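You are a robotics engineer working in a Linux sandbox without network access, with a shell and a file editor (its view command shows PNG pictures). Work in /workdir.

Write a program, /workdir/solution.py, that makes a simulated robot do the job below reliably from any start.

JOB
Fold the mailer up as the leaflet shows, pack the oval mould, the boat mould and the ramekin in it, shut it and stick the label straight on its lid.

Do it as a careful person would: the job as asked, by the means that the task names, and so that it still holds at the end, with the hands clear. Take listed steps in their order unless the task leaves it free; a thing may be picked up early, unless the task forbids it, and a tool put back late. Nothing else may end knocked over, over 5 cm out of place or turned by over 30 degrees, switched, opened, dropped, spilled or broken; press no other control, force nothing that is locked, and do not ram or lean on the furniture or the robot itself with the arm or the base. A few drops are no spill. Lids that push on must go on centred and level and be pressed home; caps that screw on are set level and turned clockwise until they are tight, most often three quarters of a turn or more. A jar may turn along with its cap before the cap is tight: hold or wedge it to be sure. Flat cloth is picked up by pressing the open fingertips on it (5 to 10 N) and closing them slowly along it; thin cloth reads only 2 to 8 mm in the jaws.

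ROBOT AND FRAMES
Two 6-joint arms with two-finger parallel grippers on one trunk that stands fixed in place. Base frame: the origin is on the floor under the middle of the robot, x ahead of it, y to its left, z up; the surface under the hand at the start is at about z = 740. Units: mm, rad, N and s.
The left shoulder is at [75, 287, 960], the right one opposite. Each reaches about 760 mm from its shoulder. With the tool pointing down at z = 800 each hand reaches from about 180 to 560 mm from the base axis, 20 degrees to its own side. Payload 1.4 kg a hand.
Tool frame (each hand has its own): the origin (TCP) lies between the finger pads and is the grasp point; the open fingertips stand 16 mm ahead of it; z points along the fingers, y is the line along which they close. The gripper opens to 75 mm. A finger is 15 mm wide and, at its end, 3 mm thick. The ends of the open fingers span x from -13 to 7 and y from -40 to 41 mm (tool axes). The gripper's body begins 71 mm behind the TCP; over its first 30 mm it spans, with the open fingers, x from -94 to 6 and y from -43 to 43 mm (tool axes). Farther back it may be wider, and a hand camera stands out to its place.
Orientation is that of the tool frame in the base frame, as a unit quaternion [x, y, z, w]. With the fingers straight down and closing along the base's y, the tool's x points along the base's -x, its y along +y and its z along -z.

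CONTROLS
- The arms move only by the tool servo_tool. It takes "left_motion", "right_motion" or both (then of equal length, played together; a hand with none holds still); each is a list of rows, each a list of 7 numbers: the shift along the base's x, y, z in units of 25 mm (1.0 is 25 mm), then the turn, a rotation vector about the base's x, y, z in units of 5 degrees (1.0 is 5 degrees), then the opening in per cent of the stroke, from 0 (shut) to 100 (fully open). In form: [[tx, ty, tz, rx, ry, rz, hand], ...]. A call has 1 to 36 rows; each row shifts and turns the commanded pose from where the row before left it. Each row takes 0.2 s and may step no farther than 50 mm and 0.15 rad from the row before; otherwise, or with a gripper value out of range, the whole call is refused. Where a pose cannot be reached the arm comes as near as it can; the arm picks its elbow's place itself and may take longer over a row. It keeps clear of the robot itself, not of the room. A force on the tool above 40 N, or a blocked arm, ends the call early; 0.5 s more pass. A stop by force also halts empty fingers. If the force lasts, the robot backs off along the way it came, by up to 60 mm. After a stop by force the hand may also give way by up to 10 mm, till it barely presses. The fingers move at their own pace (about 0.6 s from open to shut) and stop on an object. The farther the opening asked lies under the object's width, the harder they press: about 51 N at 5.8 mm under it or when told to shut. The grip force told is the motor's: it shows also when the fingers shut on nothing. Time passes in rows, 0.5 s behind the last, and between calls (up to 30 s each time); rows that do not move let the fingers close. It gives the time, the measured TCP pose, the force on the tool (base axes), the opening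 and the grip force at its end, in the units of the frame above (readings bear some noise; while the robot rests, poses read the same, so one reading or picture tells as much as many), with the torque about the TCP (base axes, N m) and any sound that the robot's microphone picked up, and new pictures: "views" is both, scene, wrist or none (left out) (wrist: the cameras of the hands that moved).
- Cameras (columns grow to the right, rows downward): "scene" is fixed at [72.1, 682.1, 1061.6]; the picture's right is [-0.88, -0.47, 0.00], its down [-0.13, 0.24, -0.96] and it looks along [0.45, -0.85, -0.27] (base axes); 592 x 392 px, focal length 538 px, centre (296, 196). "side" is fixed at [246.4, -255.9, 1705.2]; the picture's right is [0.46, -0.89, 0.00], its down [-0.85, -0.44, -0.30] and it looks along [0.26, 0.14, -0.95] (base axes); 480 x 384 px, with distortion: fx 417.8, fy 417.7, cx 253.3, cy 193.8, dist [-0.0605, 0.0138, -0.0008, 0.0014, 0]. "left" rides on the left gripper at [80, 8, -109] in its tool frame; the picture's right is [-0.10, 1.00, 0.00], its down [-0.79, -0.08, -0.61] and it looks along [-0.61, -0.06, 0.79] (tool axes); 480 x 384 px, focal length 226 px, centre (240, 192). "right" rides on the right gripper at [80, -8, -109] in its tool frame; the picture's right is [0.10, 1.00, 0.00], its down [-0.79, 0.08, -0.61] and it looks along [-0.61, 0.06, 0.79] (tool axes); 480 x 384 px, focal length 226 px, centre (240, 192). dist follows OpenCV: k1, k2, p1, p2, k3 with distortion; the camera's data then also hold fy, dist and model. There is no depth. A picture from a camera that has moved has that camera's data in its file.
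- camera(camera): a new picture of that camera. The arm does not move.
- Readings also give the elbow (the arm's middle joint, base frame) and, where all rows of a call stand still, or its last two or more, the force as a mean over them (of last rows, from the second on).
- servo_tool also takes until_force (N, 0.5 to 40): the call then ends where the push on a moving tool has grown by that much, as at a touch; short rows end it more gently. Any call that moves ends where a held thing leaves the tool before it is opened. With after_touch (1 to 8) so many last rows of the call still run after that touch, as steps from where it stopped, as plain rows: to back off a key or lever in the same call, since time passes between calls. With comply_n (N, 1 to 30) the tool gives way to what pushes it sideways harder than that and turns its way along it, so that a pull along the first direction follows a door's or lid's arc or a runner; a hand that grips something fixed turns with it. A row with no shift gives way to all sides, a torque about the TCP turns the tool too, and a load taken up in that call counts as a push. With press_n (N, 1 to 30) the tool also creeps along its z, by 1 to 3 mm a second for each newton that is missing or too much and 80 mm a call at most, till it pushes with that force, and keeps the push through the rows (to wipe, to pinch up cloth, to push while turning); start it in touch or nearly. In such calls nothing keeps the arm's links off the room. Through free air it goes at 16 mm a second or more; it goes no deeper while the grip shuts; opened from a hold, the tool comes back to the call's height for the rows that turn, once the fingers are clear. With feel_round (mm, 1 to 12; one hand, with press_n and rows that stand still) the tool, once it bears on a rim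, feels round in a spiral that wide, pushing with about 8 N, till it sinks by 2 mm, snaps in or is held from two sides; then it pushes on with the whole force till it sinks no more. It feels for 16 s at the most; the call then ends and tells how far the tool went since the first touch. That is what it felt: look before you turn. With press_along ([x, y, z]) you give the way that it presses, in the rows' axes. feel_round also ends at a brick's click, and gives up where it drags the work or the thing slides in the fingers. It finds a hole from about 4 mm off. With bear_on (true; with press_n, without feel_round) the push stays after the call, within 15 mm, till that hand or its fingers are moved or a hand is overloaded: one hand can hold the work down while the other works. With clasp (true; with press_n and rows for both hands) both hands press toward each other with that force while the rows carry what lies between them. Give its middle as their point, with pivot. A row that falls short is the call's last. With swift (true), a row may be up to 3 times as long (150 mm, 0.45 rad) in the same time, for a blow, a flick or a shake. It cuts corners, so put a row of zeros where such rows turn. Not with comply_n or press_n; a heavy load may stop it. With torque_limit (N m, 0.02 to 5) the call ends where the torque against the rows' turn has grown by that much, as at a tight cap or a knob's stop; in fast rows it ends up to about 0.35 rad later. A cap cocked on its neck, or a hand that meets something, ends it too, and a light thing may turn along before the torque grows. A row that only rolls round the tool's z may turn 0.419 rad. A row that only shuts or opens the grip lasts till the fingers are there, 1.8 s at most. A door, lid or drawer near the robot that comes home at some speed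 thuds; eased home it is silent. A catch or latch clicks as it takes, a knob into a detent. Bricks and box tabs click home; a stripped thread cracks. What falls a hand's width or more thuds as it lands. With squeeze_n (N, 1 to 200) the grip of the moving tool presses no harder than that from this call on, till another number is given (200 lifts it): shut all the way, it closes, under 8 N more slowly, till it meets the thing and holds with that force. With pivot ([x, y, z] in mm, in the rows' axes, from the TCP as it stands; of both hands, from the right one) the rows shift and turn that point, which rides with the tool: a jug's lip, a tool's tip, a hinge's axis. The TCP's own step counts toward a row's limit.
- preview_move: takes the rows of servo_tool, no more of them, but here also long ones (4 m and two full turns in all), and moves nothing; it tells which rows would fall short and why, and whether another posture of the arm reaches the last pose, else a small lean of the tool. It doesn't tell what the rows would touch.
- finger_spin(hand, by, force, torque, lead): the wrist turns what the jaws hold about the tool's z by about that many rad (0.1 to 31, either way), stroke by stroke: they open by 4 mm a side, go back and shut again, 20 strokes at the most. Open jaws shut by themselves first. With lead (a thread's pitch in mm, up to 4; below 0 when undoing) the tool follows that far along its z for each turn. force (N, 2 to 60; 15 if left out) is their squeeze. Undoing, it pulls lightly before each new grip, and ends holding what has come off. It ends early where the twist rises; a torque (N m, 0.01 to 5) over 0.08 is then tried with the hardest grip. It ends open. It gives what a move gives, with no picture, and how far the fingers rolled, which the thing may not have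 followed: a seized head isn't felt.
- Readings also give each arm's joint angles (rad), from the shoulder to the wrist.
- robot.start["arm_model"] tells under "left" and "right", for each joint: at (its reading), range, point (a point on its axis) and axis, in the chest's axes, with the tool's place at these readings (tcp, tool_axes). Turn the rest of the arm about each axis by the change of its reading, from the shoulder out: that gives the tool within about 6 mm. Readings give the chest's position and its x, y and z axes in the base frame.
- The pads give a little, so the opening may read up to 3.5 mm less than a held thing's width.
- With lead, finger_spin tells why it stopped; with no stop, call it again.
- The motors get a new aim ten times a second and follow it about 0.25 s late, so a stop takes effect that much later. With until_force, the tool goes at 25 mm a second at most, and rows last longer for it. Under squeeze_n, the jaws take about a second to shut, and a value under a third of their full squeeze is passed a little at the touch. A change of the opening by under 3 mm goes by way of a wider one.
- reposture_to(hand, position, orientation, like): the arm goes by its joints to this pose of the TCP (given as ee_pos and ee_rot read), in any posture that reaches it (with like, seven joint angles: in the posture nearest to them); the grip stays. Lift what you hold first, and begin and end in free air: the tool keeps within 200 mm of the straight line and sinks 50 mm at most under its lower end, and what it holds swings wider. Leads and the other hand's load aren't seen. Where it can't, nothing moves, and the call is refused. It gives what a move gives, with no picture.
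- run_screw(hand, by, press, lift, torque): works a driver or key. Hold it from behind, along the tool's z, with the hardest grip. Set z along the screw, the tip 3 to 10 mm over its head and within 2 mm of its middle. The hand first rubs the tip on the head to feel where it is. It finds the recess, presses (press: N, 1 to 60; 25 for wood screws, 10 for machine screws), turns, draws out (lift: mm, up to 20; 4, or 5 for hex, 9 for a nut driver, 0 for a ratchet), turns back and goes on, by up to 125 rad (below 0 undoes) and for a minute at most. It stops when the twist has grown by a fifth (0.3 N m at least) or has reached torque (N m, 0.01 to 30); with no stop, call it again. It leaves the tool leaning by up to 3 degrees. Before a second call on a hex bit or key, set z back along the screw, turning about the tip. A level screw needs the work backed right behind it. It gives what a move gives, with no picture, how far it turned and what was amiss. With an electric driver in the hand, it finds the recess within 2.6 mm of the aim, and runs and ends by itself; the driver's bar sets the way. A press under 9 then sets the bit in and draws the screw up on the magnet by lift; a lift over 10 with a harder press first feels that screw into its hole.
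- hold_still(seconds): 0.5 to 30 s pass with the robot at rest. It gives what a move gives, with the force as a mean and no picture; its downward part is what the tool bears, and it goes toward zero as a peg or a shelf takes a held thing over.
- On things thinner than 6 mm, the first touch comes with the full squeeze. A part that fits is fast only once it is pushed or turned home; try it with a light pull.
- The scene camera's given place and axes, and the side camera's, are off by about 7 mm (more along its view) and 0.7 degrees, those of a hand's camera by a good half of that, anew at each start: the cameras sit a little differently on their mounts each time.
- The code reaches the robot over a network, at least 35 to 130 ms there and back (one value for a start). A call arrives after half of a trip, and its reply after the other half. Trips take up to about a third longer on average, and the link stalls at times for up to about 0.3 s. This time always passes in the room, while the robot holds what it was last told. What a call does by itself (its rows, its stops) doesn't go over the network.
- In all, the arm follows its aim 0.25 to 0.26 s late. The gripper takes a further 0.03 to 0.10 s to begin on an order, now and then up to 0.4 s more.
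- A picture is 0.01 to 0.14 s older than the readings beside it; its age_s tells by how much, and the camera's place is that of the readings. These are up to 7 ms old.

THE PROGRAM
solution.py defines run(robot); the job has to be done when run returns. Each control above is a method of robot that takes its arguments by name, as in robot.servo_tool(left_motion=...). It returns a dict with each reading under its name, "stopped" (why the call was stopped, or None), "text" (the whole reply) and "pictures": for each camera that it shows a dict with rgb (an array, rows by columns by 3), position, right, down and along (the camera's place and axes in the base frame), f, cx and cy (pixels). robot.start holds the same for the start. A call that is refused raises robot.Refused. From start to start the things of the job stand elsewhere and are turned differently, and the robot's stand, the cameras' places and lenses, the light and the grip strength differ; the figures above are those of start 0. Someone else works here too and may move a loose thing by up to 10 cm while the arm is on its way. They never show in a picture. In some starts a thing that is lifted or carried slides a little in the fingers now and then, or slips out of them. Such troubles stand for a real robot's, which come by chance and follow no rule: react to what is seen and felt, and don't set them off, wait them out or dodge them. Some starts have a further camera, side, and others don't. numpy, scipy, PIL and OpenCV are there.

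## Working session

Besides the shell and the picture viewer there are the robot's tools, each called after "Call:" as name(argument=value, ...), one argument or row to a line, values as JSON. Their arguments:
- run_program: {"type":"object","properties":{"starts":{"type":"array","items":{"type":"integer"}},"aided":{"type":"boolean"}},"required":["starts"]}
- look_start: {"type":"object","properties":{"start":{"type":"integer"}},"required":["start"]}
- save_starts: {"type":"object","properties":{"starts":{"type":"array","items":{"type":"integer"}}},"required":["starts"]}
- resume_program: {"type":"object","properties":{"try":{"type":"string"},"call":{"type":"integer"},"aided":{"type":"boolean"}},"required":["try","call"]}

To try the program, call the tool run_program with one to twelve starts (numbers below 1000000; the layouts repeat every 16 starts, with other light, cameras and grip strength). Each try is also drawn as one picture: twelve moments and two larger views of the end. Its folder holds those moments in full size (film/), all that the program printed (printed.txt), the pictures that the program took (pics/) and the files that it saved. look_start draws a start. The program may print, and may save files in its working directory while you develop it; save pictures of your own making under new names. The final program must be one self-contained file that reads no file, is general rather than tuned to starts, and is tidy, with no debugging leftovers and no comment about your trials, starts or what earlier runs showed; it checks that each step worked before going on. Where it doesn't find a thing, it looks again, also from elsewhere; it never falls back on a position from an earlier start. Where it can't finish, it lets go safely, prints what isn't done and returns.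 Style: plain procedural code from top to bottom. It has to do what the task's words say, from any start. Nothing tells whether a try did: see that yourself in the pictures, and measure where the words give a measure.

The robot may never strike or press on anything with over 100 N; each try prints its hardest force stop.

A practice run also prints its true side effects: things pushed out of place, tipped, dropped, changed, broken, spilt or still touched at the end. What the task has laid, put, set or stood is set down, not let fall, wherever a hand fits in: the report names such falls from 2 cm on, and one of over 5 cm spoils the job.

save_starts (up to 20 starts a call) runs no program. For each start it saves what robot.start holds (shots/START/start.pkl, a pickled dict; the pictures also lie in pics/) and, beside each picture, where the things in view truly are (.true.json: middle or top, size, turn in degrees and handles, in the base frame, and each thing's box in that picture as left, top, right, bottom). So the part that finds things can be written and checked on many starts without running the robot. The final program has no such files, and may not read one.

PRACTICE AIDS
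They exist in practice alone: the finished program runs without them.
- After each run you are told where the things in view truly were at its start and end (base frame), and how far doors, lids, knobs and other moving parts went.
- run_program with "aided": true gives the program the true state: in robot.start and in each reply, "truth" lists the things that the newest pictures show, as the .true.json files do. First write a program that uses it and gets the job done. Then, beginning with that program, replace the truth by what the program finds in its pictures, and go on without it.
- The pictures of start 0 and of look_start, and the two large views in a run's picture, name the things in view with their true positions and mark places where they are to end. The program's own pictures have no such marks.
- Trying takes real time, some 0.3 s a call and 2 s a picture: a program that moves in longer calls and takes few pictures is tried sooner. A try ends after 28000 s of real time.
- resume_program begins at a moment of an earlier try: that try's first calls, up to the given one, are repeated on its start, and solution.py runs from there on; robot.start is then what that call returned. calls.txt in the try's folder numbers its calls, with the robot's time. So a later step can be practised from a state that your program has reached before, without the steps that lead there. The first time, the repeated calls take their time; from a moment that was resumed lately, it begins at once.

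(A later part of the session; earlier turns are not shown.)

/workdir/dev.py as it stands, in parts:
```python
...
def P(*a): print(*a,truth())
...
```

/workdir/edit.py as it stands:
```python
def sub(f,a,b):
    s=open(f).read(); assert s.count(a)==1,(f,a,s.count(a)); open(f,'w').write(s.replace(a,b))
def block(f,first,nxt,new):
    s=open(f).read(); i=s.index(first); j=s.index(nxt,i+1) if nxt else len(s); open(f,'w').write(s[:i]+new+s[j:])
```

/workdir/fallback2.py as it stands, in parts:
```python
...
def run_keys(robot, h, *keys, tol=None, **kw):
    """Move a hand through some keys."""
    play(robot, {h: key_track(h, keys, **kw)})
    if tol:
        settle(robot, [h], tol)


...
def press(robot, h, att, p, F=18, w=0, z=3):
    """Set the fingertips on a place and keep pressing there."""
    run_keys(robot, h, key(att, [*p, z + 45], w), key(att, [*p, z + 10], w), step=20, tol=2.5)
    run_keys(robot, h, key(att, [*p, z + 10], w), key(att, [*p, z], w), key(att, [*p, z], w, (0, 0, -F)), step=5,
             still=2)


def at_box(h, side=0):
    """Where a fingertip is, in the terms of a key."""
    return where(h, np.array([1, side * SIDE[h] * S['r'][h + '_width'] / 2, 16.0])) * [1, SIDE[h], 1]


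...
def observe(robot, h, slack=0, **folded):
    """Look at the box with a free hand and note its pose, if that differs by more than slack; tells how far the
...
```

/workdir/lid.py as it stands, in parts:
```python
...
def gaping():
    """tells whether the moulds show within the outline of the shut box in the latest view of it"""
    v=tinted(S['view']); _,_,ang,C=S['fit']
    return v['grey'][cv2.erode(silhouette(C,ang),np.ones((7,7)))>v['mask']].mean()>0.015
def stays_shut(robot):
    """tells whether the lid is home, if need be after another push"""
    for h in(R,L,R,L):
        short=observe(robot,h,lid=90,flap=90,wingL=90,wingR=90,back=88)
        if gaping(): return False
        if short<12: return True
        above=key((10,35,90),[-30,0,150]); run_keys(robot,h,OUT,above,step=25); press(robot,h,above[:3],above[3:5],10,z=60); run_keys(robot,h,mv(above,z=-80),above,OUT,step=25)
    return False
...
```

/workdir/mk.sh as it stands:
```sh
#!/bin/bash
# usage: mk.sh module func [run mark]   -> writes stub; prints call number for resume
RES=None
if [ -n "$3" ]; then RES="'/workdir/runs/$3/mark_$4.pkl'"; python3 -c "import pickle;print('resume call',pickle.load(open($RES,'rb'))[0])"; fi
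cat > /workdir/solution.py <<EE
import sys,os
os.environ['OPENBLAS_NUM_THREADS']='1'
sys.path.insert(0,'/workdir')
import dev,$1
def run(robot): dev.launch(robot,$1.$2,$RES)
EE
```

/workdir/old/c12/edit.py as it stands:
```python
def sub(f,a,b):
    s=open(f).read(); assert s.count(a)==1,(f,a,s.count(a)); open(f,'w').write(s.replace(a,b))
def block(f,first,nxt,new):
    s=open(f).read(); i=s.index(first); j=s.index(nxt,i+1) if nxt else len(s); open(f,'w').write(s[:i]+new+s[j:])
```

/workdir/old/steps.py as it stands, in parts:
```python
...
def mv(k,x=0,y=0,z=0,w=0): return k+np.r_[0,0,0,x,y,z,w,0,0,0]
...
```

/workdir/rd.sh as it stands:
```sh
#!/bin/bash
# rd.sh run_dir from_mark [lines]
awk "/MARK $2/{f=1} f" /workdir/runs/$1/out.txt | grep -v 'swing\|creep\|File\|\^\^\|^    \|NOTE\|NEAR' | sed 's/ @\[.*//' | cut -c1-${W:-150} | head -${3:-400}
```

```bash
cd /workdir && cat t48.py; python3 t48.py 2>&1 | tail -30 | cut -c1-200; sed -n 300,396p runs/111_start101/calls.txt | awk '{printf "%s:%s ",$1,$2}'; echo; cat runs/111_start101/printed.txt
```

```text
import glob,re,collections,sys
c=collections.Counter(); rows=[]
for f in sorted(glob.glob('runs/%s*/out.txt'%(sys.argv[1] if len(sys.argv)>1 else '1[01][0458]'))):
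    n=None
    for l in open(f):
        if re.match(r'\d+ tuck ',l): n=0
        m=re.match(r'\d+ \(([\d.]+), ([\d.]+)\) \[(.*?)\] ([\d.]+) ([\d.]+) (\[.*?\])',l)
        if m and n is not None: n+=1; rows.append((float(m[1]),float(m[2]),*map(float,m[3].split()),float(m[4]),float(m[5]),'click' in m[6],n))
        if re.match(r'\d+ seat ',l): c[n]+=1; n=None
print(sorted(c.items()))
import numpy as np
a=np.array(rows)
for k,name,bins in((0,'w',[0,9.2,9.5,9.8,10.1,10.4,20]),(1,'width',[0,8.8,9.1,9.4,9.7,10,10.3,10.6,20]),(4,'z',[0,14,16,18,20,22,24,26,40]),(3,'y',[0,74,76,78,80,82,99]),(8,'n',[1,2,3,4,6,9,20])):
    print(name,[(lo,int(s.sum()),round(float(a[s,7].mean()),2)) for lo,hi in zip(bins,bins[1:]) if (s:=(a[:,k]>=lo)&(a[:,k]<hi)).any()])
[(0, 1), (1, 26), (2, 34), (3, 9), (10, 1), (11, 1)]
w [(0, 2, 0.5), (9.2, 22, 0.68), (9.5, 94, 0.45), (9.8, 17, 0.47), (10.1, 4, 0.25), (10.4, 3, 0.0)]
width [(0, 2, 0.0), (8.8, 14, 0.14), (9.1, 18, 0.83), (9.4, 30, 0.87), (9.7, 17, 0.88), (10, 25, 0.24), (10.3, 20, 0.1), (10.6, 16, 0.06)]
z [(0, 11, 0.82), (14, 13, 0.77), (16, 18, 0.78), (18, 33, 0.42), (20, 18, 0.44), (22, 21, 0.24), (24, 17, 0.35), (26, 11, 0.09)]
y [(0, 11, 0.09), (74, 36, 0.25), (76, 52, 0.6), (78, 31, 0.61), (80, 12, 0.58)]
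n [(1, 71, 0.35), (2, 45, 0.71), (3, 11, 0.73), (4, 4, 0.0), (6, 6, 0.0), (9, 5, 0.4)]
300:537.6 301:538.8 302:540.4 303:541.9 304:542.9 305:544.0 306:545.0 307:546.0 308:547.2 309:548.1 310:549.3 311:550.3 312:551.5 313:552.5 314:553.7 315:554.5 316:555.7 317:556.7 318:557.9 319:559.1 320:560.3 321:561.3 322:563.0 323:563.9 324:565.1 325:566.1 326:567.3 327:568.3 328:569.5 329:570.5 330:571.7 331:572.5 332:573.7 333:574.6 334:575.9 335:576.9 336:578.0 337:579.0 338:580.8 339:581.7 340:582.9 341:583.7 342:584.9 343:585.9 344:587.0 345:588.0 346:589.2 347:590.2 348:591.4 349:592.4 350:593.6 351:594.4 352:595.6 353:596.6 354:598.3 355:599.3 356:600.9 357:601.9 358:602.7 359:603.7 360:604.7 361:605.9 362:606.9 363:608.1 364:609.0 365:610.2 366:611.2 367:612.4 368:613.4 369:614.6 370:615.4 371:617.1 372:617.9 373:619.2 374:620.1 375:621.3 376:622.9 377:624.2 378:625.0 379:626.2 380:627.2 381:628.4 382:629.2 383:630.9 384:631.9 385:633.1 386:633.9 387:634.9 388:636.7 389:641.4 390:643.4 391:644.8 392:646.8 393:648.2 394:650.4 395:653.0 396:657.0 
Stopped: the left side wall does not latch. Not done: the side walls, packing, the lid's wings, shutting the lid, the label.
```

```bash
cd /workdir && W=190 ./rd.sh 110_start85 raisedL 22; ls runs/111_start101/film runs/111_start101/pics | tr '\n' ' '
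```

```text
278 MARK raisedL
279 under [ -3.6 196.   24.9] Linner=1 Louter=28 Ltop=1
280 side [ -6.5  93.6 106.5] front=87.0 back~87.8 lid~0.6 Lfear=88 Linner=6 Louter=83 Ltop=6
281 over [-8.  39.  61.1] [-6.6 37.8 61.5] Linner=12 Louter=86 Ltop=88
282 down [ 1.9 53.1 29.9] 33.3 0.6 [] Ltop=98.8 Linner=45.9 Lfear=90 Linner=46 Louter=90 Ltop=99
283 tuck [ 3.9 72.6 28.5] 12.1 14.9 [] Ltop=69.6 Linner=104.7 Linner=105 Ltop=70 front=87
285 (9.7, 9.9) [ 1.  74.9 17.4] 9.3 3.1 ['click'] Ltop=84.6 Linner=95.8 Linner=96 Ltop=85
288 off [ 2.1 66.7 81.8] 24.4 0.0 ['click'] Ltop=85.1 Linner=94.1 Linner=94
289 seat [ 2.7 60.8 48.4] ['click'] Linner=87 Ltop=93
290 off ['click'] 
295 obs left 0.56 moved [-0.1 -0.1] -0.1 err [-2.   3.1] 0.8  outerL=92 topL=89 innerL=90 fearL=88 bearL=82
296 MARK sideL
302 obs left 0.66 moved [-1.5  2.9] -0.6 err [-1.5  4. ] 0.2 
306 grip [-50.9  44.8  32.7] 2.5 
310 obs right 0.7 moved [-1.6 -6.7] -0.6 err [-2.  -2.7] 0.6  topL~81
312 rolled front=87.0 back=87.7 lid~-0.1 
313 under [ -7.1 172.4  64.3] 
314 60 [ -5.1 146.4  89.7] front=87.3 back~87.7 lid~-0.1 Rinner=7 Router=51 Rtop=8
320 obs right 0.66 moved [-2. -4.] -0.1 err [-2.1 -2.6] -0.5  outerR=30 topL~79
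321 MARK raisedR
322 under [ -5.2 196.4  24.8] Rinner=1 Router=28 Rtop=1
323 side [ -5.2  94.3 110.2] front=87.2 back~87.7 lid~-0.1 Rinner=6 Router=83 Rtop=6
runs/111_start101/film: 00_0s.png 01_24s.png 02_69s.png 03_94s.png 04_120s.png 05_154s.png 06_216s.png 07_270s.png 08_335s.png 09_416s.png 10_578s.png 11_657s.png  runs/111_start101/pics: 000_left.json 000_left.png 000_right.json 000_right.png 000_scene.json 000_scene.png 000_side.json 000_side.png 003_left.json 003_left.png 006_right.json 006_right.png 009_left.json 009_left.png 012_right.json 012_right.png 015_left.json 015_left.png 019_left.json 019_left.png 023_left.json 023_left.png 026_left.json 026_left.png 030_right.json 030_right.png 033_right.json 033_right.png 037_right.json 037_right.png 040_right.json 040_right.png 044_right.json 044_right.png 049_left.json 049_left.png 054_left.json 054_left.png 057_left.json 057_left.png 063_left.json 063_left.png 083_left.json 083_left.png 102_left.json 102_left.png 132_right.json 132_right.png 139_right.json 139_right.png 167_left.json 167_left.png 186_right.json 186_right.png 200_left.json 200_left.png 212_right.json 212_right.png 224_right.json 224_right.png 231_right.json 231_right.png 243_right.json 243_right.png 250_left.json 250_left.png 262_left.json 262_left.png 273_right.json 273_right.png 287_right.json 287_right.png 295_right.json 295_right.png 305_left.json 305_left.png 315_left.json 315_left.png 326_left.json 326_left.png 
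```

```bash
cd /workdir && mkdir -p old/c13 && cp *.py old/c13/ && python3 - <<'E'
from edit import sub,block
block('lid.py','def stays_shut','def shut_lid','''def stays_shut(robot):
    """press on the lid's front, harder while it stands proud; tells whether it is home"""
    above=key((10,35,90),[-30,0,150])
    for h,N in((R,6),(L,18),(R,26),(L,26)):
        short=observe(robot,h,lid=90,flap=90,wingL=90,wingR=90,back=88)
        if gaping(): return False
        run_keys(robot,h,OUT,above,step=25); press(robot,h,above[:3],above[3:5],N,z=60); proud=at_box(h)[2]-60; P('proud',at_box(h),A('lid','flap'))
        run_keys(robot,h,mv(above,z=-80),above,OUT,step=25)
        if short<12 and proud<7: return True
    return False
''')
E
python3 dry.py 0 8 15 2>&1 | tail -20 | cut -c1-200; ./mk.sh job run
```

```text
== 0 264 0 10 park:l table -2; observe:arms -14; sweep_ear:arms -10; roll_side:arms -4; tuck:arms -2; stow:r table 2; stow:l table 1; take_label:r feeder -2
== 8 200 -39 8 park:l table -2; observe:arms -12; fold_back:r leaflet -13; sweep_ear:r feeder 4; sweep_ear:arms -10; roll_side:arms -4; tuck:arms -2; raise_side:r feeder 3; roll_side:r feeder 1; park:
== 15 198 39 9 park:l table -2; observe:arms -14; fold_back:r leaflet -11; sweep_ear:arms -10; roll_side:arms -4; tuck:arms -2; raise_side:r feeder 3; roll_side:r feeder -2; stow:r table 2; stow:l tab
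```

```bash
cd /workdir && python3 dry.py 0 8 15 2>&1 | tr ';' '\n' | grep -E "gather|stays|UNREACH|CLIP|Error"
```

```text
(no output)
```

Call:
run_program(
  starts=[92,93,96,101,104,105,106,107,108,109],
  aided=true,
)

```text
start 92: the program ran to its end; ended at 1299 s after 753 calls; force stops 0; side effects: none; picture: runs/114_start92/film.png
truly, at the start (base frame, mm): mailer middle [437.0, 12.0, 741.0], turned -60.0 degrees; oval mould middle [419.0, -245.0, 749.0], turned -64.0 degrees; mailer inside top [440.0, 14.0, 743.0], turned -60.0 degrees; boat mould middle [356.0, 181.0, 751.0], turned 27.0 degrees; ramekin middle [585.0, 287.0, 751.0], turned -96.0 degrees; label middle [516.0, -356.0, 815.0], turned -82.0 degrees; mailer right front ear middle [422.0, -121.0, 741.0], turned to -0.0 degrees (shut 90.0, open 0.0); mailer front wall middle [367.0, -28.0, 741.0], turned to -0.0 degrees (shut 90.0, open 0.0); mailer right outer wall middle [495.0, -90.0, 741.0], turned to -0.0 degrees (shut 90.0, open 0.0); mailer right wall top middle [511.0, -118.0, 741.0], turned to 0.0 degrees (shut 90.0, open 0.0); mailer right inner wall middle [527.0, -146.0, 741.0], turned to 0.0 degrees (shut 90.0, open 0.0); mailer left inner wall middle [347.0, 169.0, 741.0], turned to 0.0 degrees (shut 90.0, open 0.0); mailer left wall top middle [363.0, 142.0, 741.0], turned to -0.0 degrees (shut 90.0, open 0.0); mailer left outer wall middle [379.0, 114.0, 741.0], turned to -0.0 degrees (shut 90.0, open 0.0); mailer left front ear middle [315.0, 66.0, 742.0], turned to -0.0 degrees (shut 90.0, open 0.0); mailer left back ear middle [452.0, 144.0, 741.0], turned to 0.0 degrees (shut 90.0, open 0.0)
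truly, at the end (base frame, mm): mailer middle [378.0, -4.0, 741.0], turned -89.0 degrees; mailer inside top [382.0, -4.0, 743.0], turned -89.0 degrees; boat mould middle [378.0, -54.0, 751.0], turned 83.0 degrees; ramekin middle [391.0, -12.0, 754.0], turned -179.0 degrees; label middle [380.0, -21.0, 800.0], turned -88.0 degrees; mailer left wall top middle [376.0, 81.0, 799.0], turned to 93.0 degrees (shut 90.0, open 0.0); mailer right wall top middle [380.0, -89.0, 799.0], turned to 93.3 degrees (shut 90.0, open 0.0); mailer left front ear middle [345.0, 80.0, 771.0], turned to 89.4 degrees (shut 90.0, open 0.0); mailer left outer wall middle [376.0, 85.0, 771.0], turned to 89.5 degrees (shut 90.0, open 0.0); mailer left lid wing middle [377.0, 73.0, 778.0], turned to 91.4 degrees (shut 90.0, open 0.0); mailer left inner wall middle [376.0, 77.0, 771.0], turned to 86.2 degrees (shut 90.0, open 0.0); mailer left back ear middle [405.0, 82.0, 769.0], turned to 89.5 degrees (shut 90.0, open 0.0); mailer right front ear middle [349.0, -90.0, 771.0], turned to 89.4 degrees (shut 90.0, open 0.0); mailer right outer wall middle [380.0, -92.0, 771.0], turned to 89.5 degrees (shut 90.0, open 0.0); mailer right lid wing middle [380.0, -80.0, 778.0], turned to 91.9 degrees (shut 90.0, open 0.0); mailer right inner wall middle [380.0, -85.0, 771.0], turned to 86.0 degrees (shut 90.0, open 0.0)
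truly, parts that move: mailer right front ear turns from 90 (shut) to 0 (open) degrees: -0 at the start, -78.9 to 165.4 on the way, 89.4 at the end; mailer front wall turns from 90 (shut) to 0 (open) degrees: -0 at the start, -0 to 161.5 on the way, 85 at the end; mailer right outer wall turns from 90 (shut) to 0 (open) degrees: -0 at the start, -0 to 90.3 on the way, 89.5 at the end; mailer right wall top turns from 90 (shut) to 0 (open) degrees: 0 at the start, 0 to 98.3 on the way, 93.3 at the end; mailer right inner wall turns from 90 (shut) to 0 (open) degrees: 0 at the start, -0.1 to 110.5 on the way, 86 at the end; mailer left inner wall turns from 90 (shut) to 0 (open) degrees: 0 at the start, 0 to 110.5 on the way, 86.2 at the end; mailer left wall top turns from 90 (shut) to 0 (open) degrees: -0 at the start, -0.1 to 98.8 on the way, 93 at the end; mailer left outer wall turns from 90 (shut) to 0 (open) degrees: -0 at the start, -0.2 to 90.5 on the way, 89.5 at the end

start 93: the program ran to its end; ended at 1183 s after 673 calls; force stops 0; side effects: none; picture: runs/114_start93/film.png
truly, at the start (base frame, mm): mailer middle [347.0, 46.0, 741.0], turned -83.0 degrees; oval mould middle [323.0, -254.0, 749.0], turned 2.0 degrees; mailer inside top [351.0, 47.0, 743.0], turned -83.0 degrees; boat mould middle [601.0, 220.0, 748.0], turned -169.0 degrees; ramekin middle [408.0, 311.0, 751.0], turned -78.0 degrees; label middle [470.0, -311.0, 815.0], turned -69.0 degrees; plain silver cup middle [318.0, 550.0, 753.0], turned -154.0 degrees; plain silver cup middle [318.0, 475.0, 753.0], turned -141.0 degrees; fluted gold cup middle [394.0, 550.0, 753.0], turned -154.0 degrees; plain silver cup middle [318.0, 625.0, 753.0], turned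 -167.0 degrees; fluted gold cup middle [394.0, 475.0, 753.0], turned -141.0 degrees; fluted gold cup middle [394.0, 625.0, 753.0], turned -167.0 degrees; plain silver cup middle [318.0, 400.0, 753.0], turned -128.0 degrees; fluted gold cup middle [394.0, 400.0, 753.0], turned -128.0 degrees; fluted gold cup middle [394.0, 700.0, 753.0], turned 180.0 degrees; mailer right front ear middle [282.0, -70.0, 741.0], turned to -0.0 degrees (shut 90.0, open 0.0)
truly, at the end (base frame, mm): mailer middle [391.0, 20.0, 741.0], turned -91.0 degrees; mailer inside top [395.0, 20.0, 743.0], turned -91.0 degrees; boat mould middle [387.0, -29.0, 751.0], turned -103.0 degrees; ramekin middle [404.0, 9.0, 754.0], turned -156.0 degrees; label middle [390.0, -3.0, 799.0], turned -91.0 degrees; mailer left wall top middle [392.0, 105.0, 799.0], turned to 93.6 degrees (shut 90.0, open 0.0); mailer left front ear middle [360.0, 106.0, 771.0], turned to 89.4 degrees (shut 90.0, open 0.0); mailer left outer wall middle [392.0, 109.0, 771.0], turned to 89.5 degrees (shut 90.0, open 0.0); mailer left lid wing middle [392.0, 96.0, 776.0], turned to 92.0 degrees (shut 90.0, open 0.0); mailer left inner wall middle [392.0, 102.0, 771.0], turned to 85.7 degrees (shut 90.0, open 0.0); mailer left back ear middle [420.0, 105.0, 769.0], turned to 89.5 degrees (shut 90.0, open 0.0); mailer right wall top middle [390.0, -65.0, 799.0], turned to 93.4 degrees (shut 90.0, open 0.0); mailer right front ear middle [358.0, -65.0, 771.0], turned to 89.4 degrees (shut 90.0, open 0.0); mailer right outer wall middle [390.0, -68.0, 771.0], turned to 89.5 degrees (shut 90.0, open 0.0); mailer right inner wall middle [390.0, -61.0, 771.0], turned to 85.9 degrees (shut 90.0, open 0.0); mailer right lid wing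 middle [391.0, -56.0, 776.0], turned to 92.0 degrees (shut 90.0, open 0.0)
truly, parts that move: mailer right front ear turns from 90 (shut) to 0 (open) degrees: -0 at the start, -78.9 to 165.8 on the way, 89.4 at the end; mailer left front ear turns from 90 (shut) to 0 (open) degrees: -0 at the start, -78.9 to 164.6 on the way, 89.4 at the end; mailer left outer wall turns from 90 (shut) to 0 (open) degrees: -0 at the start, -0.2 to 90.5 on the way, 89.5 at the end; mailer left wall top turns from 90 (shut) to 0 (open) degrees: -0 at the start, -0 to 98.7 on the way, 93.6 at the end; mailer left inner wall turns from 90 (shut) to 0 (open) degrees: -0 at the start, -0.1 to 107.9 on the way, 85.7 at the end; mailer front wall turns from 90 (shut) to 0 (open) degrees: 0 at the start, 0 to 161.6 on the way, 84.7 at the end; mailer left back ear turns from 90 (shut) to 0 (open) degrees: 0 at the start, -49.1 to 172 on the way, 89.5 at the end; mailer right inner wall turns from 90 (shut) to 0 (open) degrees: -0 at the start, -0 to 108.9 on the way, 85.9 at the end

start 96: the program ran to its end; ended at 1191 s after 692 calls; force stops 0; side effects: none; picture: runs/114_start96/film.png
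truly, at the start (base frame, mm): mailer middle [385.0, -49.0, 741.0], turned -116.0 degrees; oval mould middle [408.0, -349.0, 749.0], turned 83.0 degrees; mailer inside top [389.0, -50.0, 743.0], turned -116.0 degrees; boat mould middle [366.0, 231.0, 748.0], turned 139.0 degrees; ramekin middle [589.0, 131.0, 751.0], turned 111.0 degrees; label middle [522.0, -366.0, 815.0], turned -82.0 degrees; mailer right inner wall middle [305.0, -211.0, 741.0], turned to -0.0 degrees (shut 90.0, open 0.0); mailer right wall top middle [319.0, -183.0, 741.0], turned to -0.0 degrees (shut 90.0, open 0.0); mailer right outer wall middle [333.0, -154.0, 741.0], turned to -0.0 degrees (shut 90.0, open 0.0); mailer right back ear middle [408.0, -180.0, 741.0], turned to 0.0 degrees (shut 90.0, open 0.0); mailer right front ear middle [267.0, -110.0, 741.0], turned to -0.0 degrees (shut 90.0, open 0.0); mailer right lid wing middle [485.0, -208.0, 741.0], turned to 0.0 degrees (shut 90.0, open 0.0); mailer back wall middle [457.0, -85.0, 741.0], turned to -0.0 degrees (shut 90.0, open 0.0); mailer front wall middle [313.0, -13.0, 741.0], turned to 0.0 degrees (shut 90.0, open 0.0); mailer left front ear middle [362.0, 83.0, 741.0], turned to -0.0 degrees (shut 90.0, open 0.0); mailer lid middle [528.0, -120.0, 741.0], turned to -0.0 degrees (shut 90.0, open 0.0)
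truly, at the end (base frame, mm): mailer middle [391.0, 0.0, 741.0], turned -88.0 degrees; oval mould middle [391.0, 42.0, 752.0], turned 97.0 degrees; mailer inside top [395.0, 0.0, 743.0], turned -88.0 degrees; ramekin middle [404.0, -9.0, 754.0], turned -65.0 degrees; label middle [391.0, -24.0, 799.0], turned -89.0 degrees; mailer left wall top middle [389.0, 85.0, 799.0], turned to 94.0 degrees (shut 90.0, open 0.0); mailer right wall top middle [393.0, -85.0, 799.0], turned to 93.1 degrees (shut 90.0, open 0.0); mailer right front ear middle [362.0, -86.0, 771.0], turned to 89.4 degrees (shut 90.0, open 0.0); mailer left front ear middle [357.0, 84.0, 771.0], turned to 89.4 degrees (shut 90.0, open 0.0); mailer left outer wall middle [389.0, 88.0, 771.0], turned to 89.5 degrees (shut 90.0, open 0.0); mailer right outer wall middle [393.0, -89.0, 771.0], turned to 89.5 degrees (shut 90.0, open 0.0); mailer left lid wing middle [390.0, 76.0, 776.0], turned to 92.1 degrees (shut 90.0, open 0.0); mailer left inner wall middle [389.0, 81.0, 771.0], turned to 85.3 degrees (shut 90.0, open 0.0); mailer right lid wing middle [394.0, -77.0, 776.0], turned to 91.6 degrees (shut 90.0, open 0.0); mailer right inner wall middle [393.0, -82.0, 771.0], turned to 86.2 degrees (shut 90.0, open 0.0); fluted gold cup middle [394.0, 350.0, 753.0], turned -128.0 degrees
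truly, parts that move: mailer right inner wall turns from 90 (shut) to 0 (open) degrees: -0 at the start, -0 to 108.2 on the way, 86.2 at the end; mailer right wall top turns from 90 (shut) to 0 (open) degrees: -0 at the start, -0 to 99.1 on the way, 93.1 at the end; mailer right outer wall turns from 90 (shut) to 0 (open) degrees: -0 at the start, -0 to 90.4 on the way, 89.5 at the end; mailer right back ear turns from 90 (shut) to 0 (open) degrees: 0 at the start, -74.7 to 172 on the way, 89.5 at the end; mailer right front ear turns from 90 (shut) to 0 (open) degrees: -0 at the start, -77.9 to 164.3 on the way, 89.4 at the end; mailer right lid wing turns from 90 (shut) to 0 (open) degrees: 0 at the start, 0 to 172 on the way, 91.6 at the end; mailer back wall turns from 90 (shut) to 0 (open) degrees: -0 at the start, -0 to 162.3 on the way, 91.3 at the end; mailer front wall turns from 90 (shut) to 0 (open) degrees: 0 at the start, 0 to 161.1 on the way, 85.3 at the end

start 101: the program ran to its end; ended at 1242 s after 716 calls; force stops 0; side effects: none; picture: runs/114_start101/film.png
truly, at the start (base frame, mm): mailer middle [389.0, -88.0, 741.0], turned -85.0 degrees; oval mould middle [327.0, -413.0, 749.0], turned -169.0 degrees; mailer inside top [393.0, -88.0, 743.0], turned -85.0 degrees; boat mould middle [542.0, 178.0, 748.0], turned 101.0 degrees; ramekin middle [571.0, 95.0, 751.0], turned 87.0 degrees; label middle [509.0, -400.0, 815.0], turned -118.0 degrees; plain silver cup middle [318.0, 375.0, 753.0], turned -141.0 degrees; plain silver cup middle [318.0, 450.0, 753.0], turned -154.0 degrees; fluted gold cup middle [394.0, 375.0, 753.0], turned -141.0 degrees; fluted gold cup middle [394.0, 450.0, 753.0], turned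 -154.0 degrees; plain silver cup middle [318.0, 300.0, 753.0], turned -128.0 degrees; plain silver cup middle [318.0, 525.0, 753.0], turned -167.0 degrees; fluted gold cup middle [394.0, 300.0, 753.0], turned -128.0 degrees; fluted gold cup middle [394.0, 525.0, 753.0], turned -167.0 degrees; mailer right front ear middle [319.0, -202.0, 741.0], turned to -0.0 degrees (shut 90.0, open 0.0); mailer front wall middle [309.0, -95.0, 741.0], turned to 0.0 degrees (shut 90.0, open 0.0)
truly, at the end (base frame, mm): mailer middle [388.0, -34.0, 741.0], turned -86.0 degrees; oval mould middle [393.0, 11.0, 752.0], turned -76.0 degrees; mailer inside top [392.0, -34.0, 743.0], turned -86.0 degrees; boat mould middle [386.0, -81.0, 751.0], turned 85.0 degrees; ramekin middle [405.0, -41.0, 754.0], turned -86.0 degrees; label middle [387.0, -53.0, 799.0], turned -86.0 degrees; mailer right wall top middle [394.0, -119.0, 799.0], turned to 92.9 degrees (shut 90.0, open 0.0); mailer right front ear middle [363.0, -121.0, 771.0], turned to 89.4 degrees (shut 90.0, open 0.0); plain silver cup middle [318.0, 300.0, 753.0], turned -128.0 degrees; mailer right outer wall middle [394.0, -122.0, 771.0], turned to 89.5 degrees (shut 90.0, open 0.0); mailer right lid wing middle [394.0, -110.0, 776.0], turned to 93.7 degrees (shut 90.0, open 0.0); mailer right inner wall middle [394.0, -115.0, 771.0], turned to 86.4 degrees (shut 90.0, open 0.0); fluted gold cup middle [394.0, 300.0, 753.0], turned -128.0 degrees; plain silver cup middle [318.0, 375.0, 753.0], turned -141.0 degrees; mailer left wall top middle [381.0, 51.0, 799.0], turned to 94.3 degrees (shut 90.0, open 0.0); mailer lid middle [388.0, -34.0, 797.0], turned to 91.3 degrees (shut 90.0, open 0.0)
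truly, parts that move: mailer right front ear turns from 90 (shut) to 0 (open) degrees: -0 at the start, -76.9 to 165 on the way, 89.4 at the end; mailer front wall turns from 90 (shut) to 0 (open) degrees: 0 at the start, 0 to 160.9 on the way, 85.9 at the end; mailer left inner wall turns from 90 (shut) to 0 (open) degrees: -0 at the start, -0 to 108.5 on the way, 84.9 at the end; mailer right wall top turns from 90 (shut) to 0 (open) degrees: -0 at the start, -0 to 99.2 on the way, 92.9 at the end; mailer right outer wall turns from 90 (shut) to 0 (open) degrees: -0 at the start, -0 to 90.4 on the way, 89.5 at the end; mailer left wall top turns from 90 (shut) to 0 (open) degrees: -0 at the start, -0 to 99.3 on the way, 94.3 at the end; mailer right inner wall turns from 90 (shut) to 0 (open) degrees: -0 at the start, -0 to 108.6 on the way, 86.4 at the end; mailer left front ear turns from 90 (shut) to 0 (open) degrees: -0 at the start, -76.9 to 165.5 on the way, 89.4 at the end

start 104: the program ran to its end; ended at 1234 s after 726 calls; force stops 0; side effects: none; picture: runs/114_start104/film.png
truly, at the start (base frame, mm): mailer middle [275.0, -117.0, 741.0], turned -90.0 degrees; oval mould middle [281.0, -426.0, 749.0], turned -66.0 degrees; mailer inside top [279.0, -117.0, 743.0], turned -90.0 degrees; boat mould middle [511.0, 170.0, 748.0], turned 128.0 degrees; ramekin middle [419.0, 116.0, 751.0], turned -2.0 degrees; label middle [448.0, -364.0, 815.0], turned -71.0 degrees; mailer left outer wall middle [275.0, 1.0, 741.0], turned to -0.0 degrees (shut 90.0, open 0.0); mailer left wall top middle [275.0, 33.0, 741.0], turned to -0.0 degrees (shut 90.0, open 0.0); mailer left inner wall middle [275.0, 65.0, 741.0], turned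 to -0.0 degrees (shut 90.0, open 0.0); mailer left front ear middle [196.0, -10.0, 741.0], turned to -0.0 degrees (shut 90.0, open 0.0); mailer left back ear middle [354.0, -9.0, 741.0], turned to 0.0 degrees (shut 90.0, open 0.0); mailer right wall top middle [276.0, -267.0, 741.0], turned to -0.0 degrees (shut 90.0, open 0.0); mailer right outer wall middle [276.0, -234.0, 741.0], turned to -0.0 degrees (shut 90.0, open 0.0); mailer right inner wall middle [276.0, -298.0, 741.0], turned to -0.0 degrees (shut 90.0, open 0.0); mailer front wall middle [195.0, -117.0, 741.0], turned to -0.0 degrees (shut 90.0, open 0.0); mailer right back ear middle [355.0, -224.0, 741.0], turned to 0.0 degrees (shut 90.0, open 0.0)
truly, at the end (base frame, mm): mailer middle [401.0, -30.0, 741.0], turned -89.0 degrees; oval mould middle [402.0, 15.0, 752.0], turned -77.0 degrees; mailer inside top [405.0, -30.0, 743.0], turned -89.0 degrees; boat mould middle [403.0, -79.0, 751.0], turned 90.0 degrees; label middle [395.0, -53.0, 799.0], turned -89.0 degrees; mailer right wall top middle [403.0, -116.0, 799.0], turned to 93.5 degrees (shut 90.0, open 0.0); mailer right front ear middle [371.0, -116.0, 771.0], turned to 89.4 degrees (shut 90.0, open 0.0); fluted gold cup middle [344.0, 300.0, 753.0], turned -128.0 degrees; mailer right outer wall middle [403.0, -119.0, 771.0], turned to 89.5 degrees (shut 90.0, open 0.0); plain silver cup middle [268.0, 300.0, 753.0], turned -128.0 degrees; mailer right lid wing middle [403.0, -107.0, 776.0], turned to 92.1 degrees (shut 90.0, open 0.0); mailer right inner wall middle [402.0, -112.0, 771.0], turned to 85.8 degrees (shut 90.0, open 0.0); mailer right back ear middle [431.0, -115.0, 769.0], turned to 89.5 degrees (shut 90.0, open 0.0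); mailer left wall top middle [399.0, 55.0, 799.0], turned to 94.2 degrees (shut 90.0, open 0.0); mailer left front ear middle [368.0, 54.0, 771.0], turned to 89.4 degrees (shut 90.0, open 0.0); mailer lid middle [401.0, -30.0, 797.0], turned to 91.3 degrees (shut 90.0, open 0.0)
truly, parts that move: mailer left outer wall turns from 90 (shut) to 0 (open) degrees: -0 at the start, -0.2 to 90.5 on the way, 89.5 at the end; mailer left wall top turns from 90 (shut) to 0 (open) degrees: -0 at the start, -0 to 99 on the way, 94.2 at the end; mailer left inner wall turns from 90 (shut) to 0 (open) degrees: -0 at the start, -0.1 to 110.7 on the way, 85 at the end; mailer left front ear turns from 90 (shut) to 0 (open) degrees: -0 at the start, -76.1 to 165.1 on the way, 89.4 at the end; mailer left back ear turns from 90 (shut) to 0 (open) degrees: 0 at the start, -41.3 to 172 on the way, 89.5 at the end; mailer right wall top turns from 90 (shut) to 0 (open) degrees: -0 at the start, -0 to 98.5 on the way, 93.5 at the end; mailer right outer wall turns from 90 (shut) to 0 (open) degrees: -0 at the start, -0 to 90.4 on the way, 89.5 at the end; mailer right inner wall turns from 90 (shut) to 0 (open) degrees: -0 at the start, -0 to 104.2 on the way, 85.8 at the end

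start 105: the program ran to its end; ended at 1334 s after 729 calls; force stops 0; side effects: none; picture: runs/114_start105/film.png
truly, at the start (base frame, mm): mailer middle [419.0, -167.0, 741.0], turned -55.0 degrees; oval mould middle [400.0, -396.0, 749.0], turned -60.0 degrees; mailer inside top [422.0, -165.0, 743.0], turned -55.0 degrees; boat mould middle [394.0, 113.0, 748.0], turned -74.0 degrees; ramekin middle [522.0, 109.0, 751.0], turned -141.0 degrees; label middle [581.0, -469.0, 815.0], turned -108.0 degrees; mailer left inner wall middle [315.0, -18.0, 741.0], turned to -0.0 degrees (shut 90.0, open 0.0); mailer left wall top middle [333.0, -44.0, 741.0], turned to -0.0 degrees (shut 90.0, open 0.0); mailer left outer wall middle [352.0, -70.0, 741.0], turned to -0.0 degrees (shut 90.0, open 0.0); mailer left front ear middle [292.0, -124.0, 741.0], turned to -0.0 degrees (shut 90.0, open 0.0); mailer left back ear middle [423.0, -34.0, 741.0], turned to 0.0 degrees (shut 90.0, open 0.0); mailer front wall middle [353.0, -213.0, 741.0], turned to 0.0 degrees (shut 90.0, open 0.0); mailer left lid wing middle [494.0, 5.0, 741.0], turned to 0.0 degrees (shut 90.0, open 0.0); mailer right front ear middle [415.0, -300.0, 741.0], turned to -0.0 degrees (shut 90.0, open 0.0); mailer back wall middle [485.0, -121.0, 741.0], turned to -0.0 degrees (shut 90.0, open 0.0); plain silver cup middle [368.0, 250.0, 753.0], turned -128.0 degrees
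truly, at the end (base frame, mm): mailer middle [397.0, -41.0, 741.0], turned -90.0 degrees; oval mould middle [401.0, -1.0, 752.0], turned -84.0 degrees; mailer inside top [401.0, -41.0, 743.0], turned -90.0 degrees; ramekin middle [408.0, -53.0, 754.0], turned 176.0 degrees; label middle [393.0, -60.0, 799.0], turned -90.0 degrees; mailer right wall top middle [397.0, -126.0, 799.0], turned to 93.3 degrees (shut 90.0, open 0.0); plain silver cup middle [368.0, 250.0, 753.0], turned -128.0 degrees; mailer right front ear middle [366.0, -126.0, 771.0], turned to 89.4 degrees (shut 90.0, open 0.0); mailer right outer wall middle [397.0, -130.0, 771.0], turned to 89.5 degrees (shut 90.0, open 0.0); mailer right lid wing middle [398.0, -117.0, 776.0], turned to 92.9 degrees (shut 90.0, open 0.0); mailer right inner wall middle [397.0, -123.0, 771.0], turned to 85.9 degrees (shut 90.0, open 0.0); mailer right back ear middle [426.0, -126.0, 769.0], turned to 89.5 degrees (shut 90.0, open 0.0); plain silver cup middle [368.0, 325.0, 753.0], turned -141.0 degrees; fluted gold cup middle [444.0, 250.0, 753.0], turned -128.0 degrees; mailer left wall top middle [397.0, 44.0, 799.0], turned to 94.2 degrees (shut 90.0, open 0.0); fluted gold cup middle [444.0, 325.0, 753.0], turned -141.0 degrees
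truly, parts that move: mailer left inner wall turns from 90 (shut) to 0 (open) degrees: -0 at the start, -0.1 to 109.5 on the way, 85.1 at the end; mailer left wall top turns from 90 (shut) to 0 (open) degrees: -0 at the start, -0 to 99 on the way, 94.2 at the end; mailer left outer wall turns from 90 (shut) to 0 (open) degrees: -0 at the start, -0.2 to 90.5 on the way, 89.5 at the end; mailer left front ear turns from 90 (shut) to 0 (open) degrees: -0 at the start, -73.4 to 165.2 on the way, 89.4 at the end; mailer left back ear turns from 90 (shut) to 0 (open) degrees: 0 at the start, -45.4 to 172 on the way, 89.5 at the end; mailer front wall turns from 90 (shut) to 0 (open) degrees: 0 at the start, 0 to 159.8 on the way, 85 at the end; mailer left lid wing turns from 90 (shut) to 0 (open) degrees: 0 at the start, -0.3 to 172 on the way, 92.1 at the end; mailer right front ear turns from 90 (shut) to 0 (open) degrees: -0 at the start, -73.4 to 166 on the way, 89.4 at the end

start 106: the program ran to its end; ended at 1167 s after 665 calls; force stops 0; side effects: none; picture: runs/114_start106/film.png
truly, at the start (base frame, mm): mailer middle [479.0, 9.0, 741.0], turned -100.0 degrees; oval mould middle [430.0, -268.0, 749.0], turned 3.0 degrees; mailer inside top [483.0, 8.0, 743.0], turned -100.0 degrees; boat mould middle [490.0, 304.0, 748.0], turned -69.0 degrees; ramekin middle [614.0, 239.0, 751.0], turned 30.0 degrees; label middle [553.0, -331.0, 815.0], turned -79.0 degrees; mailer right front ear middle [383.0, -83.0, 741.0], turned to -0.0 degrees (shut 90.0, open 0.0); plain silver cup middle [418.0, 475.0, 753.0], turned -141.0 degrees; plain silver cup middle [418.0, 400.0, 753.0], turned -128.0 degrees; plain silver cup middle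 [418.0, 550.0, 753.0], turned -154.0 degrees; mailer right inner wall middle [448.0, -170.0, 741.0], turned to -0.0 degrees (shut 90.0, open 0.0); mailer right wall top middle [453.0, -139.0, 741.0], turned to -0.0 degrees (shut 90.0, open 0.0); mailer right outer wall middle [459.0, -107.0, 741.0], turned to -0.0 degrees (shut 90.0, open 0.0); plain silver cup middle [418.0, 625.0, 753.0], turned -167.0 degrees; mailer front wall middle [400.0, 23.0, 741.0], turned to 0.0 degrees (shut 90.0, open 0.0); fluted gold cup middle [494.0, 475.0, 753.0], turned -141.0 degrees
truly, at the end (base frame, mm): mailer middle [394.0, 5.0, 741.0], turned -91.0 degrees; mailer inside top [398.0, 5.0, 743.0], turned -91.0 degrees; boat mould middle [401.0, -47.0, 751.0], turned -110.0 degrees; ramekin middle [409.0, -5.0, 754.0], turned -58.0 degrees; label middle [396.0, -18.0, 800.0], turned -91.0 degrees; mailer right wall top middle [392.0, -80.0, 799.0], turned to 93.7 degrees (shut 90.0, open 0.0); mailer left wall top middle [396.0, 91.0, 799.0], turned to 94.4 degrees (shut 90.0, open 0.0); mailer right front ear middle [361.0, -79.0, 771.0], turned to 89.4 degrees (shut 90.0, open 0.0); mailer left front ear middle [365.0, 91.0, 771.0], turned to 89.4 degrees (shut 90.0, open 0.0); mailer right outer wall middle [392.0, -83.0, 771.0], turned to 89.5 degrees (shut 90.0, open 0.0); mailer right lid wing middle [393.0, -71.0, 776.0], turned to 92.1 degrees (shut 90.0, open 0.0); mailer right inner wall middle [392.0, -76.0, 771.0], turned to 85.5 degrees (shut 90.0, open 0.0); mailer left outer wall middle [396.0, 94.0, 771.0], turned to 89.5 degrees (shut 90.0, open 0.0); mailer left lid wing middle [397.0, 82.0, 776.0], turned to 91.5 degrees (shut 90.0, open 0.0); mailer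 left inner wall middle [396.0, 87.0, 771.0], turned to 84.9 degrees (shut 90.0, open 0.0); mailer right back ear middle [420.0, -80.0, 769.0], turned to 89.5 degrees (shut 90.0, open 0.0)
truly, parts that move: mailer right front ear turns from 90 (shut) to 0 (open) degrees: -0 at the start, -78.9 to 164.9 on the way, 89.4 at the end; mailer right inner wall turns from 90 (shut) to 0 (open) degrees: -0 at the start, -0 to 109 on the way, 85.5 at the end; mailer right wall top turns from 90 (shut) to 0 (open) degrees: -0 at the start, -0 to 99 on the way, 93.7 at the end; mailer right outer wall turns from 90 (shut) to 0 (open) degrees: -0 at the start, -0.1 to 90.4 on the way, 89.5 at the end; mailer front wall turns from 90 (shut) to 0 (open) degrees: 0 at the start, 0 to 161.4 on the way, 86.2 at the end; mailer left front ear turns from 90 (shut) to 0 (open) degrees: -0 at the start, -78.9 to 165.1 on the way, 89.4 at the end; mailer left outer wall turns from 90 (shut) to 0 (open) degrees: -0 at the start, -0.2 to 90.5 on the way, 89.5 at the end; mailer left wall top turns from 90 (shut) to 0 (open) degrees: -0 at the start, -0 to 99 on the way, 94.4 at the end

start 107: the program ran to its end; ended at 1146 s after 669 calls; force stops 0; side effects: none; picture: runs/114_start107/film.png
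truly, at the start (base frame, mm): mailer middle [427.0, -25.0, 741.0], turned -90.0 degrees; oval mould middle [450.0, -374.0, 749.0], turned -26.0 degrees; mailer inside top [431.0, -25.0, 743.0], turned -90.0 degrees; boat mould middle [470.0, 304.0, 748.0], turned 167.0 degrees; ramekin middle [577.0, 300.0, 751.0], turned 129.0 degrees; label middle [524.0, -355.0, 815.0], turned -90.0 degrees; mailer right front ear middle [348.0, -132.0, 741.0], turned to -0.0 degrees (shut 90.0, open 0.0); mailer right inner wall middle [427.0, -206.0, 741.0], turned to -0.0 degrees (shut 90.0, open 0.0); mailer right wall top middle [427.0, -174.0, 741.0], turned to -0.0 degrees (shut 90.0, open 0.0); mailer right outer wall middle [427.0, -142.0, 741.0], turned to -0.0 degrees (shut 90.0, open 0.0); mailer front wall middle [347.0, -24.0, 741.0], turned to -0.0 degrees (shut 90.0, open 0.0); mailer right back ear middle [506.0, -132.0, 741.0], turned to 0.0 degrees (shut 90.0, open 0.0); mailer left front ear middle [348.0, 83.0, 741.0], turned to -0.0 degrees (shut 90.0, open 0.0); mailer left outer wall middle [427.0, 93.0, 741.0], turned to -0.0 degrees (shut 90.0, open 0.0); mailer left wall top middle [427.0, 125.0, 741.0], turned to -0.0 degrees (shut 90.0, open 0.0); mailer back wall middle [508.0, -25.0, 741.0], turned to -0.0 degrees (shut 90.0, open 0.0)
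truly, at the end (base frame, mm): mailer middle [387.0, 7.0, 741.0], turned -87.0 degrees; oval mould middle [392.0, 53.0, 752.0], turned -79.0 degrees; mailer inside top [391.0, 7.0, 743.0], turned -87.0 degrees; boat mould middle [397.0, -41.0, 751.0], turned 81.0 degrees; ramekin middle [403.0, 1.0, 754.0], turned 46.0 degrees; label middle [393.0, -11.0, 800.0], turned -88.0 degrees; mailer right wall top middle [390.0, -78.0, 799.0], turned to 93.8 degrees (shut 90.0, open 0.0); mailer left wall top middle [383.0, 92.0, 799.0], turned to 94.4 degrees (shut 90.0, open 0.0); mailer right front ear middle [360.0, -79.0, 770.0], turned to 89.4 degrees (shut 90.0, open 0.0); mailer right outer wall middle [391.0, -81.0, 771.0], turned to 89.5 degrees (shut 90.0, open 0.0); mailer right lid wing middle [391.0, -69.0, 776.0], turned to 91.6 degrees (shut 90.0, open 0.0); mailer right inner wall middle [390.0, -74.0, 771.0], turned to 85.5 degrees (shut 90.0, open 0.0); mailer left front ear middle [352.0, 91.0, 770.0], turned to 89.4 degrees (shut 90.0, open 0.0); mailer left outer wall middle [383.0, 96.0, 771.0], turned to 89.5 degrees (shut 90.0, open 0.0); mailer left lid wing middle [384.0, 83.0, 776.0], turned to 92.1 degrees (shut 90.0, open 0.0); mailer left inner wall middle [383.0, 89.0, 771.0], turned to 84.9 degrees (shut 90.0, open 0.0)
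truly, parts that move: mailer right front ear turns from 90 (shut) to 0 (open) degrees: -0 at the start, -77.2 to 163.5 on the way, 89.4 at the end; mailer right inner wall turns from 90 (shut) to 0 (open) degrees: -0 at the start, -0.1 to 109.3 on the way, 85.5 at the end; mailer right wall top turns from 90 (shut) to 0 (open) degrees: -0 at the start, -0 to 97.8 on the way, 93.8 at the end; mailer right outer wall turns from 90 (shut) to 0 (open) degrees: -0 at the start, -0 to 89.9 on the way, 89.5 at the end; mailer front wall turns from 90 (shut) to 0 (open) degrees: -0 at the start, -0 to 161 on the way, 86.7 at the end; mailer right back ear turns from 90 (shut) to 0 (open) degrees: 0 at the start, -54.2 to 172 on the way, 89.5 at the end; mailer left front ear turns from 90 (shut) to 0 (open) degrees: -0 at the start, -77.2 to 164.6 on the way, 89.4 at the end; mailer left outer wall turns from 90 (shut) to 0 (open) degrees: -0 at the start, -0.2 to 90.5 on the way, 89.5 at the end

start 108: the program ran to its end; ended at 1289 s after 765 calls; force stops 0; side effects: none; picture: runs/114_start108/film.png
truly, at the start (base frame, mm): mailer middle [437.0, 12.0, 741.0], turned -60.0 degrees; oval mould middle [419.0, -245.0, 749.0], turned -64.0 degrees; mailer inside top [440.0, 14.0, 743.0], turned -60.0 degrees; boat mould middle [356.0, 181.0, 751.0], turned 27.0 degrees; ramekin middle [585.0, 287.0, 751.0], turned -96.0 degrees; label middle [516.0, -356.0, 815.0], turned -82.0 degrees; mailer front wall middle [367.0, -28.0, 741.0], turned to -0.0 degrees (shut 90.0, open 0.0); mailer right front ear middle [422.0, -121.0, 741.0], turned to -0.0 degrees (shut 90.0, open 0.0); plain silver cup middle [368.0, 475.0, 753.0], turned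 -141.0 degrees; plain silver cup middle [368.0, 400.0, 753.0], turned -128.0 degrees; mailer left front ear middle [315.0, 66.0, 742.0], turned to -0.0 degrees (shut 90.0, open 0.0); plain silver cup middle [368.0, 550.0, 753.0], turned -154.0 degrees; mailer right outer wall middle [495.0, -90.0, 741.0], turned to -0.0 degrees (shut 90.0, open 0.0); mailer right wall top middle [511.0, -118.0, 741.0], turned to 0.0 degrees (shut 90.0, open 0.0); fluted gold cup middle [444.0, 475.0, 753.0], turned -141.0 degrees; fluted gold cup middle [444.0, 400.0, 753.0], turned -128.0 degrees
truly, at the end (base frame, mm): mailer middle [382.0, -8.0, 741.0], turned -91.0 degrees; mailer inside top [386.0, -8.0, 743.0], turned -91.0 degrees; boat mould middle [378.0, -56.0, 751.0], turned 81.0 degrees; ramekin middle [394.0, -16.0, 754.0], turned 178.0 degrees; label middle [383.0, -26.0, 799.0], turned -91.0 degrees; mailer left wall top middle [383.0, 77.0, 799.0], turned to 93.9 degrees (shut 90.0, open 0.0); mailer right wall top middle [380.0, -93.0, 799.0], turned to 93.2 degrees (shut 90.0, open 0.0); mailer left front ear middle [352.0, 77.0, 770.0], turned to 89.4 degrees (shut 90.0, open 0.0); mailer left outer wall middle [383.0, 80.0, 771.0], turned to 89.5 degrees (shut 90.0, open 0.0); mailer left lid wing middle [384.0, 68.0, 776.0], turned to 92.1 degrees (shut 90.0, open 0.0); mailer left inner wall middle [383.0, 73.0, 771.0], turned to 85.4 degrees (shut 90.0, open 0.0); mailer right outer wall middle [380.0, -97.0, 771.0], turned to 89.5 degrees (shut 90.0, open 0.0); mailer left back ear middle [411.0, 76.0, 769.0], turned to 89.5 degrees (shut 90.0, open 0.0); mailer right inner wall middle [380.0, -90.0, 771.0], turned to 86.1 degrees (shut 90.0, open 0.0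); mailer right lid wing middle [381.0, -84.0, 776.0], turned to 92.0 degrees (shut 90.0, open 0.0); mailer right back ear middle [408.0, -94.0, 769.0], turned to 89.5 degrees (shut 90.0, open 0.0)
truly, parts that move: mailer front wall turns from 90 (shut) to 0 (open) degrees: -0 at the start, -0 to 161.3 on the way, 86.3 at the end; mailer right front ear turns from 90 (shut) to 0 (open) degrees: -0 at the start, -78.8 to 165 on the way, 89.4 at the end; mailer left front ear turns from 90 (shut) to 0 (open) degrees: -0 at the start, -78.8 to 164.6 on the way, 89.4 at the end; mailer right outer wall turns from 90 (shut) to 0 (open) degrees: -0 at the start, -0 to 90.4 on the way, 89.5 at the end; mailer right wall top turns from 90 (shut) to 0 (open) degrees: 0 at the start, 0 to 99.2 on the way, 93.2 at the end; mailer left inner wall turns from 90 (shut) to 0 (open) degrees: 0 at the start, 0 to 106.2 on the way, 85.4 at the end; mailer left wall top turns from 90 (shut) to 0 (open) degrees: -0 at the start, -0.4 to 99.2 on the way, 93.9 at the end; mailer left outer wall turns from 90 (shut) to 0 (open) degrees: -0 at the start, -0.3 to 90.5 on the way, 89.5 at the end

start 109: the program ran to its end; ended at 1211 s after 675 calls; force stops 0; side effects: none; picture: runs/114_start109/film.png
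truly, at the start (base frame, mm): mailer middle [347.0, 46.0, 741.0], turned -83.0 degrees; oval mould middle [323.0, -254.0, 749.0], turned 2.0 degrees; mailer inside top [351.0, 47.0, 743.0], turned -83.0 degrees; boat mould middle [601.0, 220.0, 748.0], turned -169.0 degrees; ramekin middle [408.0, 311.0, 751.0], turned -78.0 degrees; label middle [470.0, -311.0, 815.0], turned -69.0 degrees; mailer right inner wall middle [370.0, -134.0, 741.0], turned to -0.0 degrees (shut 90.0, open 0.0); mailer right wall top middle [366.0, -102.0, 741.0], turned to -0.0 degrees (shut 90.0, open 0.0); mailer right outer wall middle [362.0, -70.0, 741.0], turned to -0.0 degrees (shut 90.0, open 0.0); mailer right front ear middle [282.0, -70.0, 741.0], turned to -0.0 degrees (shut 90.0, open 0.0); plain silver cup middle [318.0, 475.0, 753.0], turned -141.0 degrees; mailer right back ear middle [439.0, -50.0, 741.0], turned to 0.0 degrees (shut 90.0, open 0.0); plain silver cup middle [318.0, 400.0, 753.0], turned -128.0 degrees; plain silver cup middle [318.0, 550.0, 753.0], turned -154.0 degrees; fluted gold cup middle [394.0, 475.0, 753.0], turned -141.0 degrees; label feeder middle [512.0, -295.0, 777.0], turned -69.0 degrees
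truly, at the end (base frame, mm): mailer middle [381.0, 17.0, 741.0], turned -88.0 degrees; oval mould middle [381.0, 60.0, 752.0], turned -79.0 degrees; mailer inside top [385.0, 18.0, 743.0], turned -88.0 degrees; boat mould middle [379.0, -31.0, 751.0], turned -101.0 degrees; ramekin middle [392.0, 9.0, 754.0], turned -152.0 degrees; label middle [382.0, -2.0, 799.0], turned -88.0 degrees; mailer left wall top middle [378.0, 103.0, 799.0], turned to 94.6 degrees (shut 90.0, open 0.0); mailer left front ear middle [347.0, 101.0, 771.0], turned to 89.4 degrees (shut 90.0, open 0.0); mailer left outer wall middle [378.0, 106.0, 771.0], turned to 89.5 degrees (shut 90.0, open 0.0); mailer left lid wing middle [379.0, 94.0, 776.0], turned to 91.5 degrees (shut 90.0, open 0.0); mailer left inner wall middle [378.0, 99.0, 771.0], turned to 84.7 degrees (shut 90.0, open 0.0); mailer left back ear middle [406.0, 103.0, 769.0], turned to 89.5 degrees (shut 90.0, open 0.0); mailer right wall top middle [384.0, -68.0, 799.0], turned to 93.2 degrees (shut 90.0, open 0.0); mailer right front ear middle [352.0, -69.0, 771.0], turned to 89.4 degrees (shut 90.0, open 0.0); mailer right outer wall middle [384.0, -71.0, 771.0], turned to 89.5 degrees (shut 90.0, open 0.0); mailer right inner wall middle [383.0, -64.0, 771.0], turned to 86.1 degrees (shut 90.0, open 0.0)
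truly, parts that move: mailer right inner wall turns from 90 (shut) to 0 (open) degrees: -0 at the start, -0 to 108.5 on the way, 86.1 at the end; mailer right wall top turns from 90 (shut) to 0 (open) degrees: -0 at the start, -0 to 98.9 on the way, 93.2 at the end; mailer right outer wall turns from 90 (shut) to 0 (open) degrees: -0 at the start, -0 to 90.4 on the way, 89.5 at the end; mailer right front ear turns from 90 (shut) to 0 (open) degrees: -0 at the start, -78.9 to 164.9 on the way, 89.4 at the end; mailer right back ear turns from 90 (shut) to 0 (open) degrees: 0 at the start, -71.4 to 172 on the way, 89.5 at the end; mailer left front ear turns from 90 (shut) to 0 (open) degrees: -0 at the start, -78.9 to 164.1 on the way, 89.4 at the end; mailer left outer wall turns from 90 (shut) to 0 (open) degrees: -0 at the start, -0.2 to 90.4 on the way, 89.5 at the end; mailer left wall top turns from 90 (shut) to 0 (open) degrees: -0 at the start, -0 to 99.1 on the way, 94.6 at the end
```

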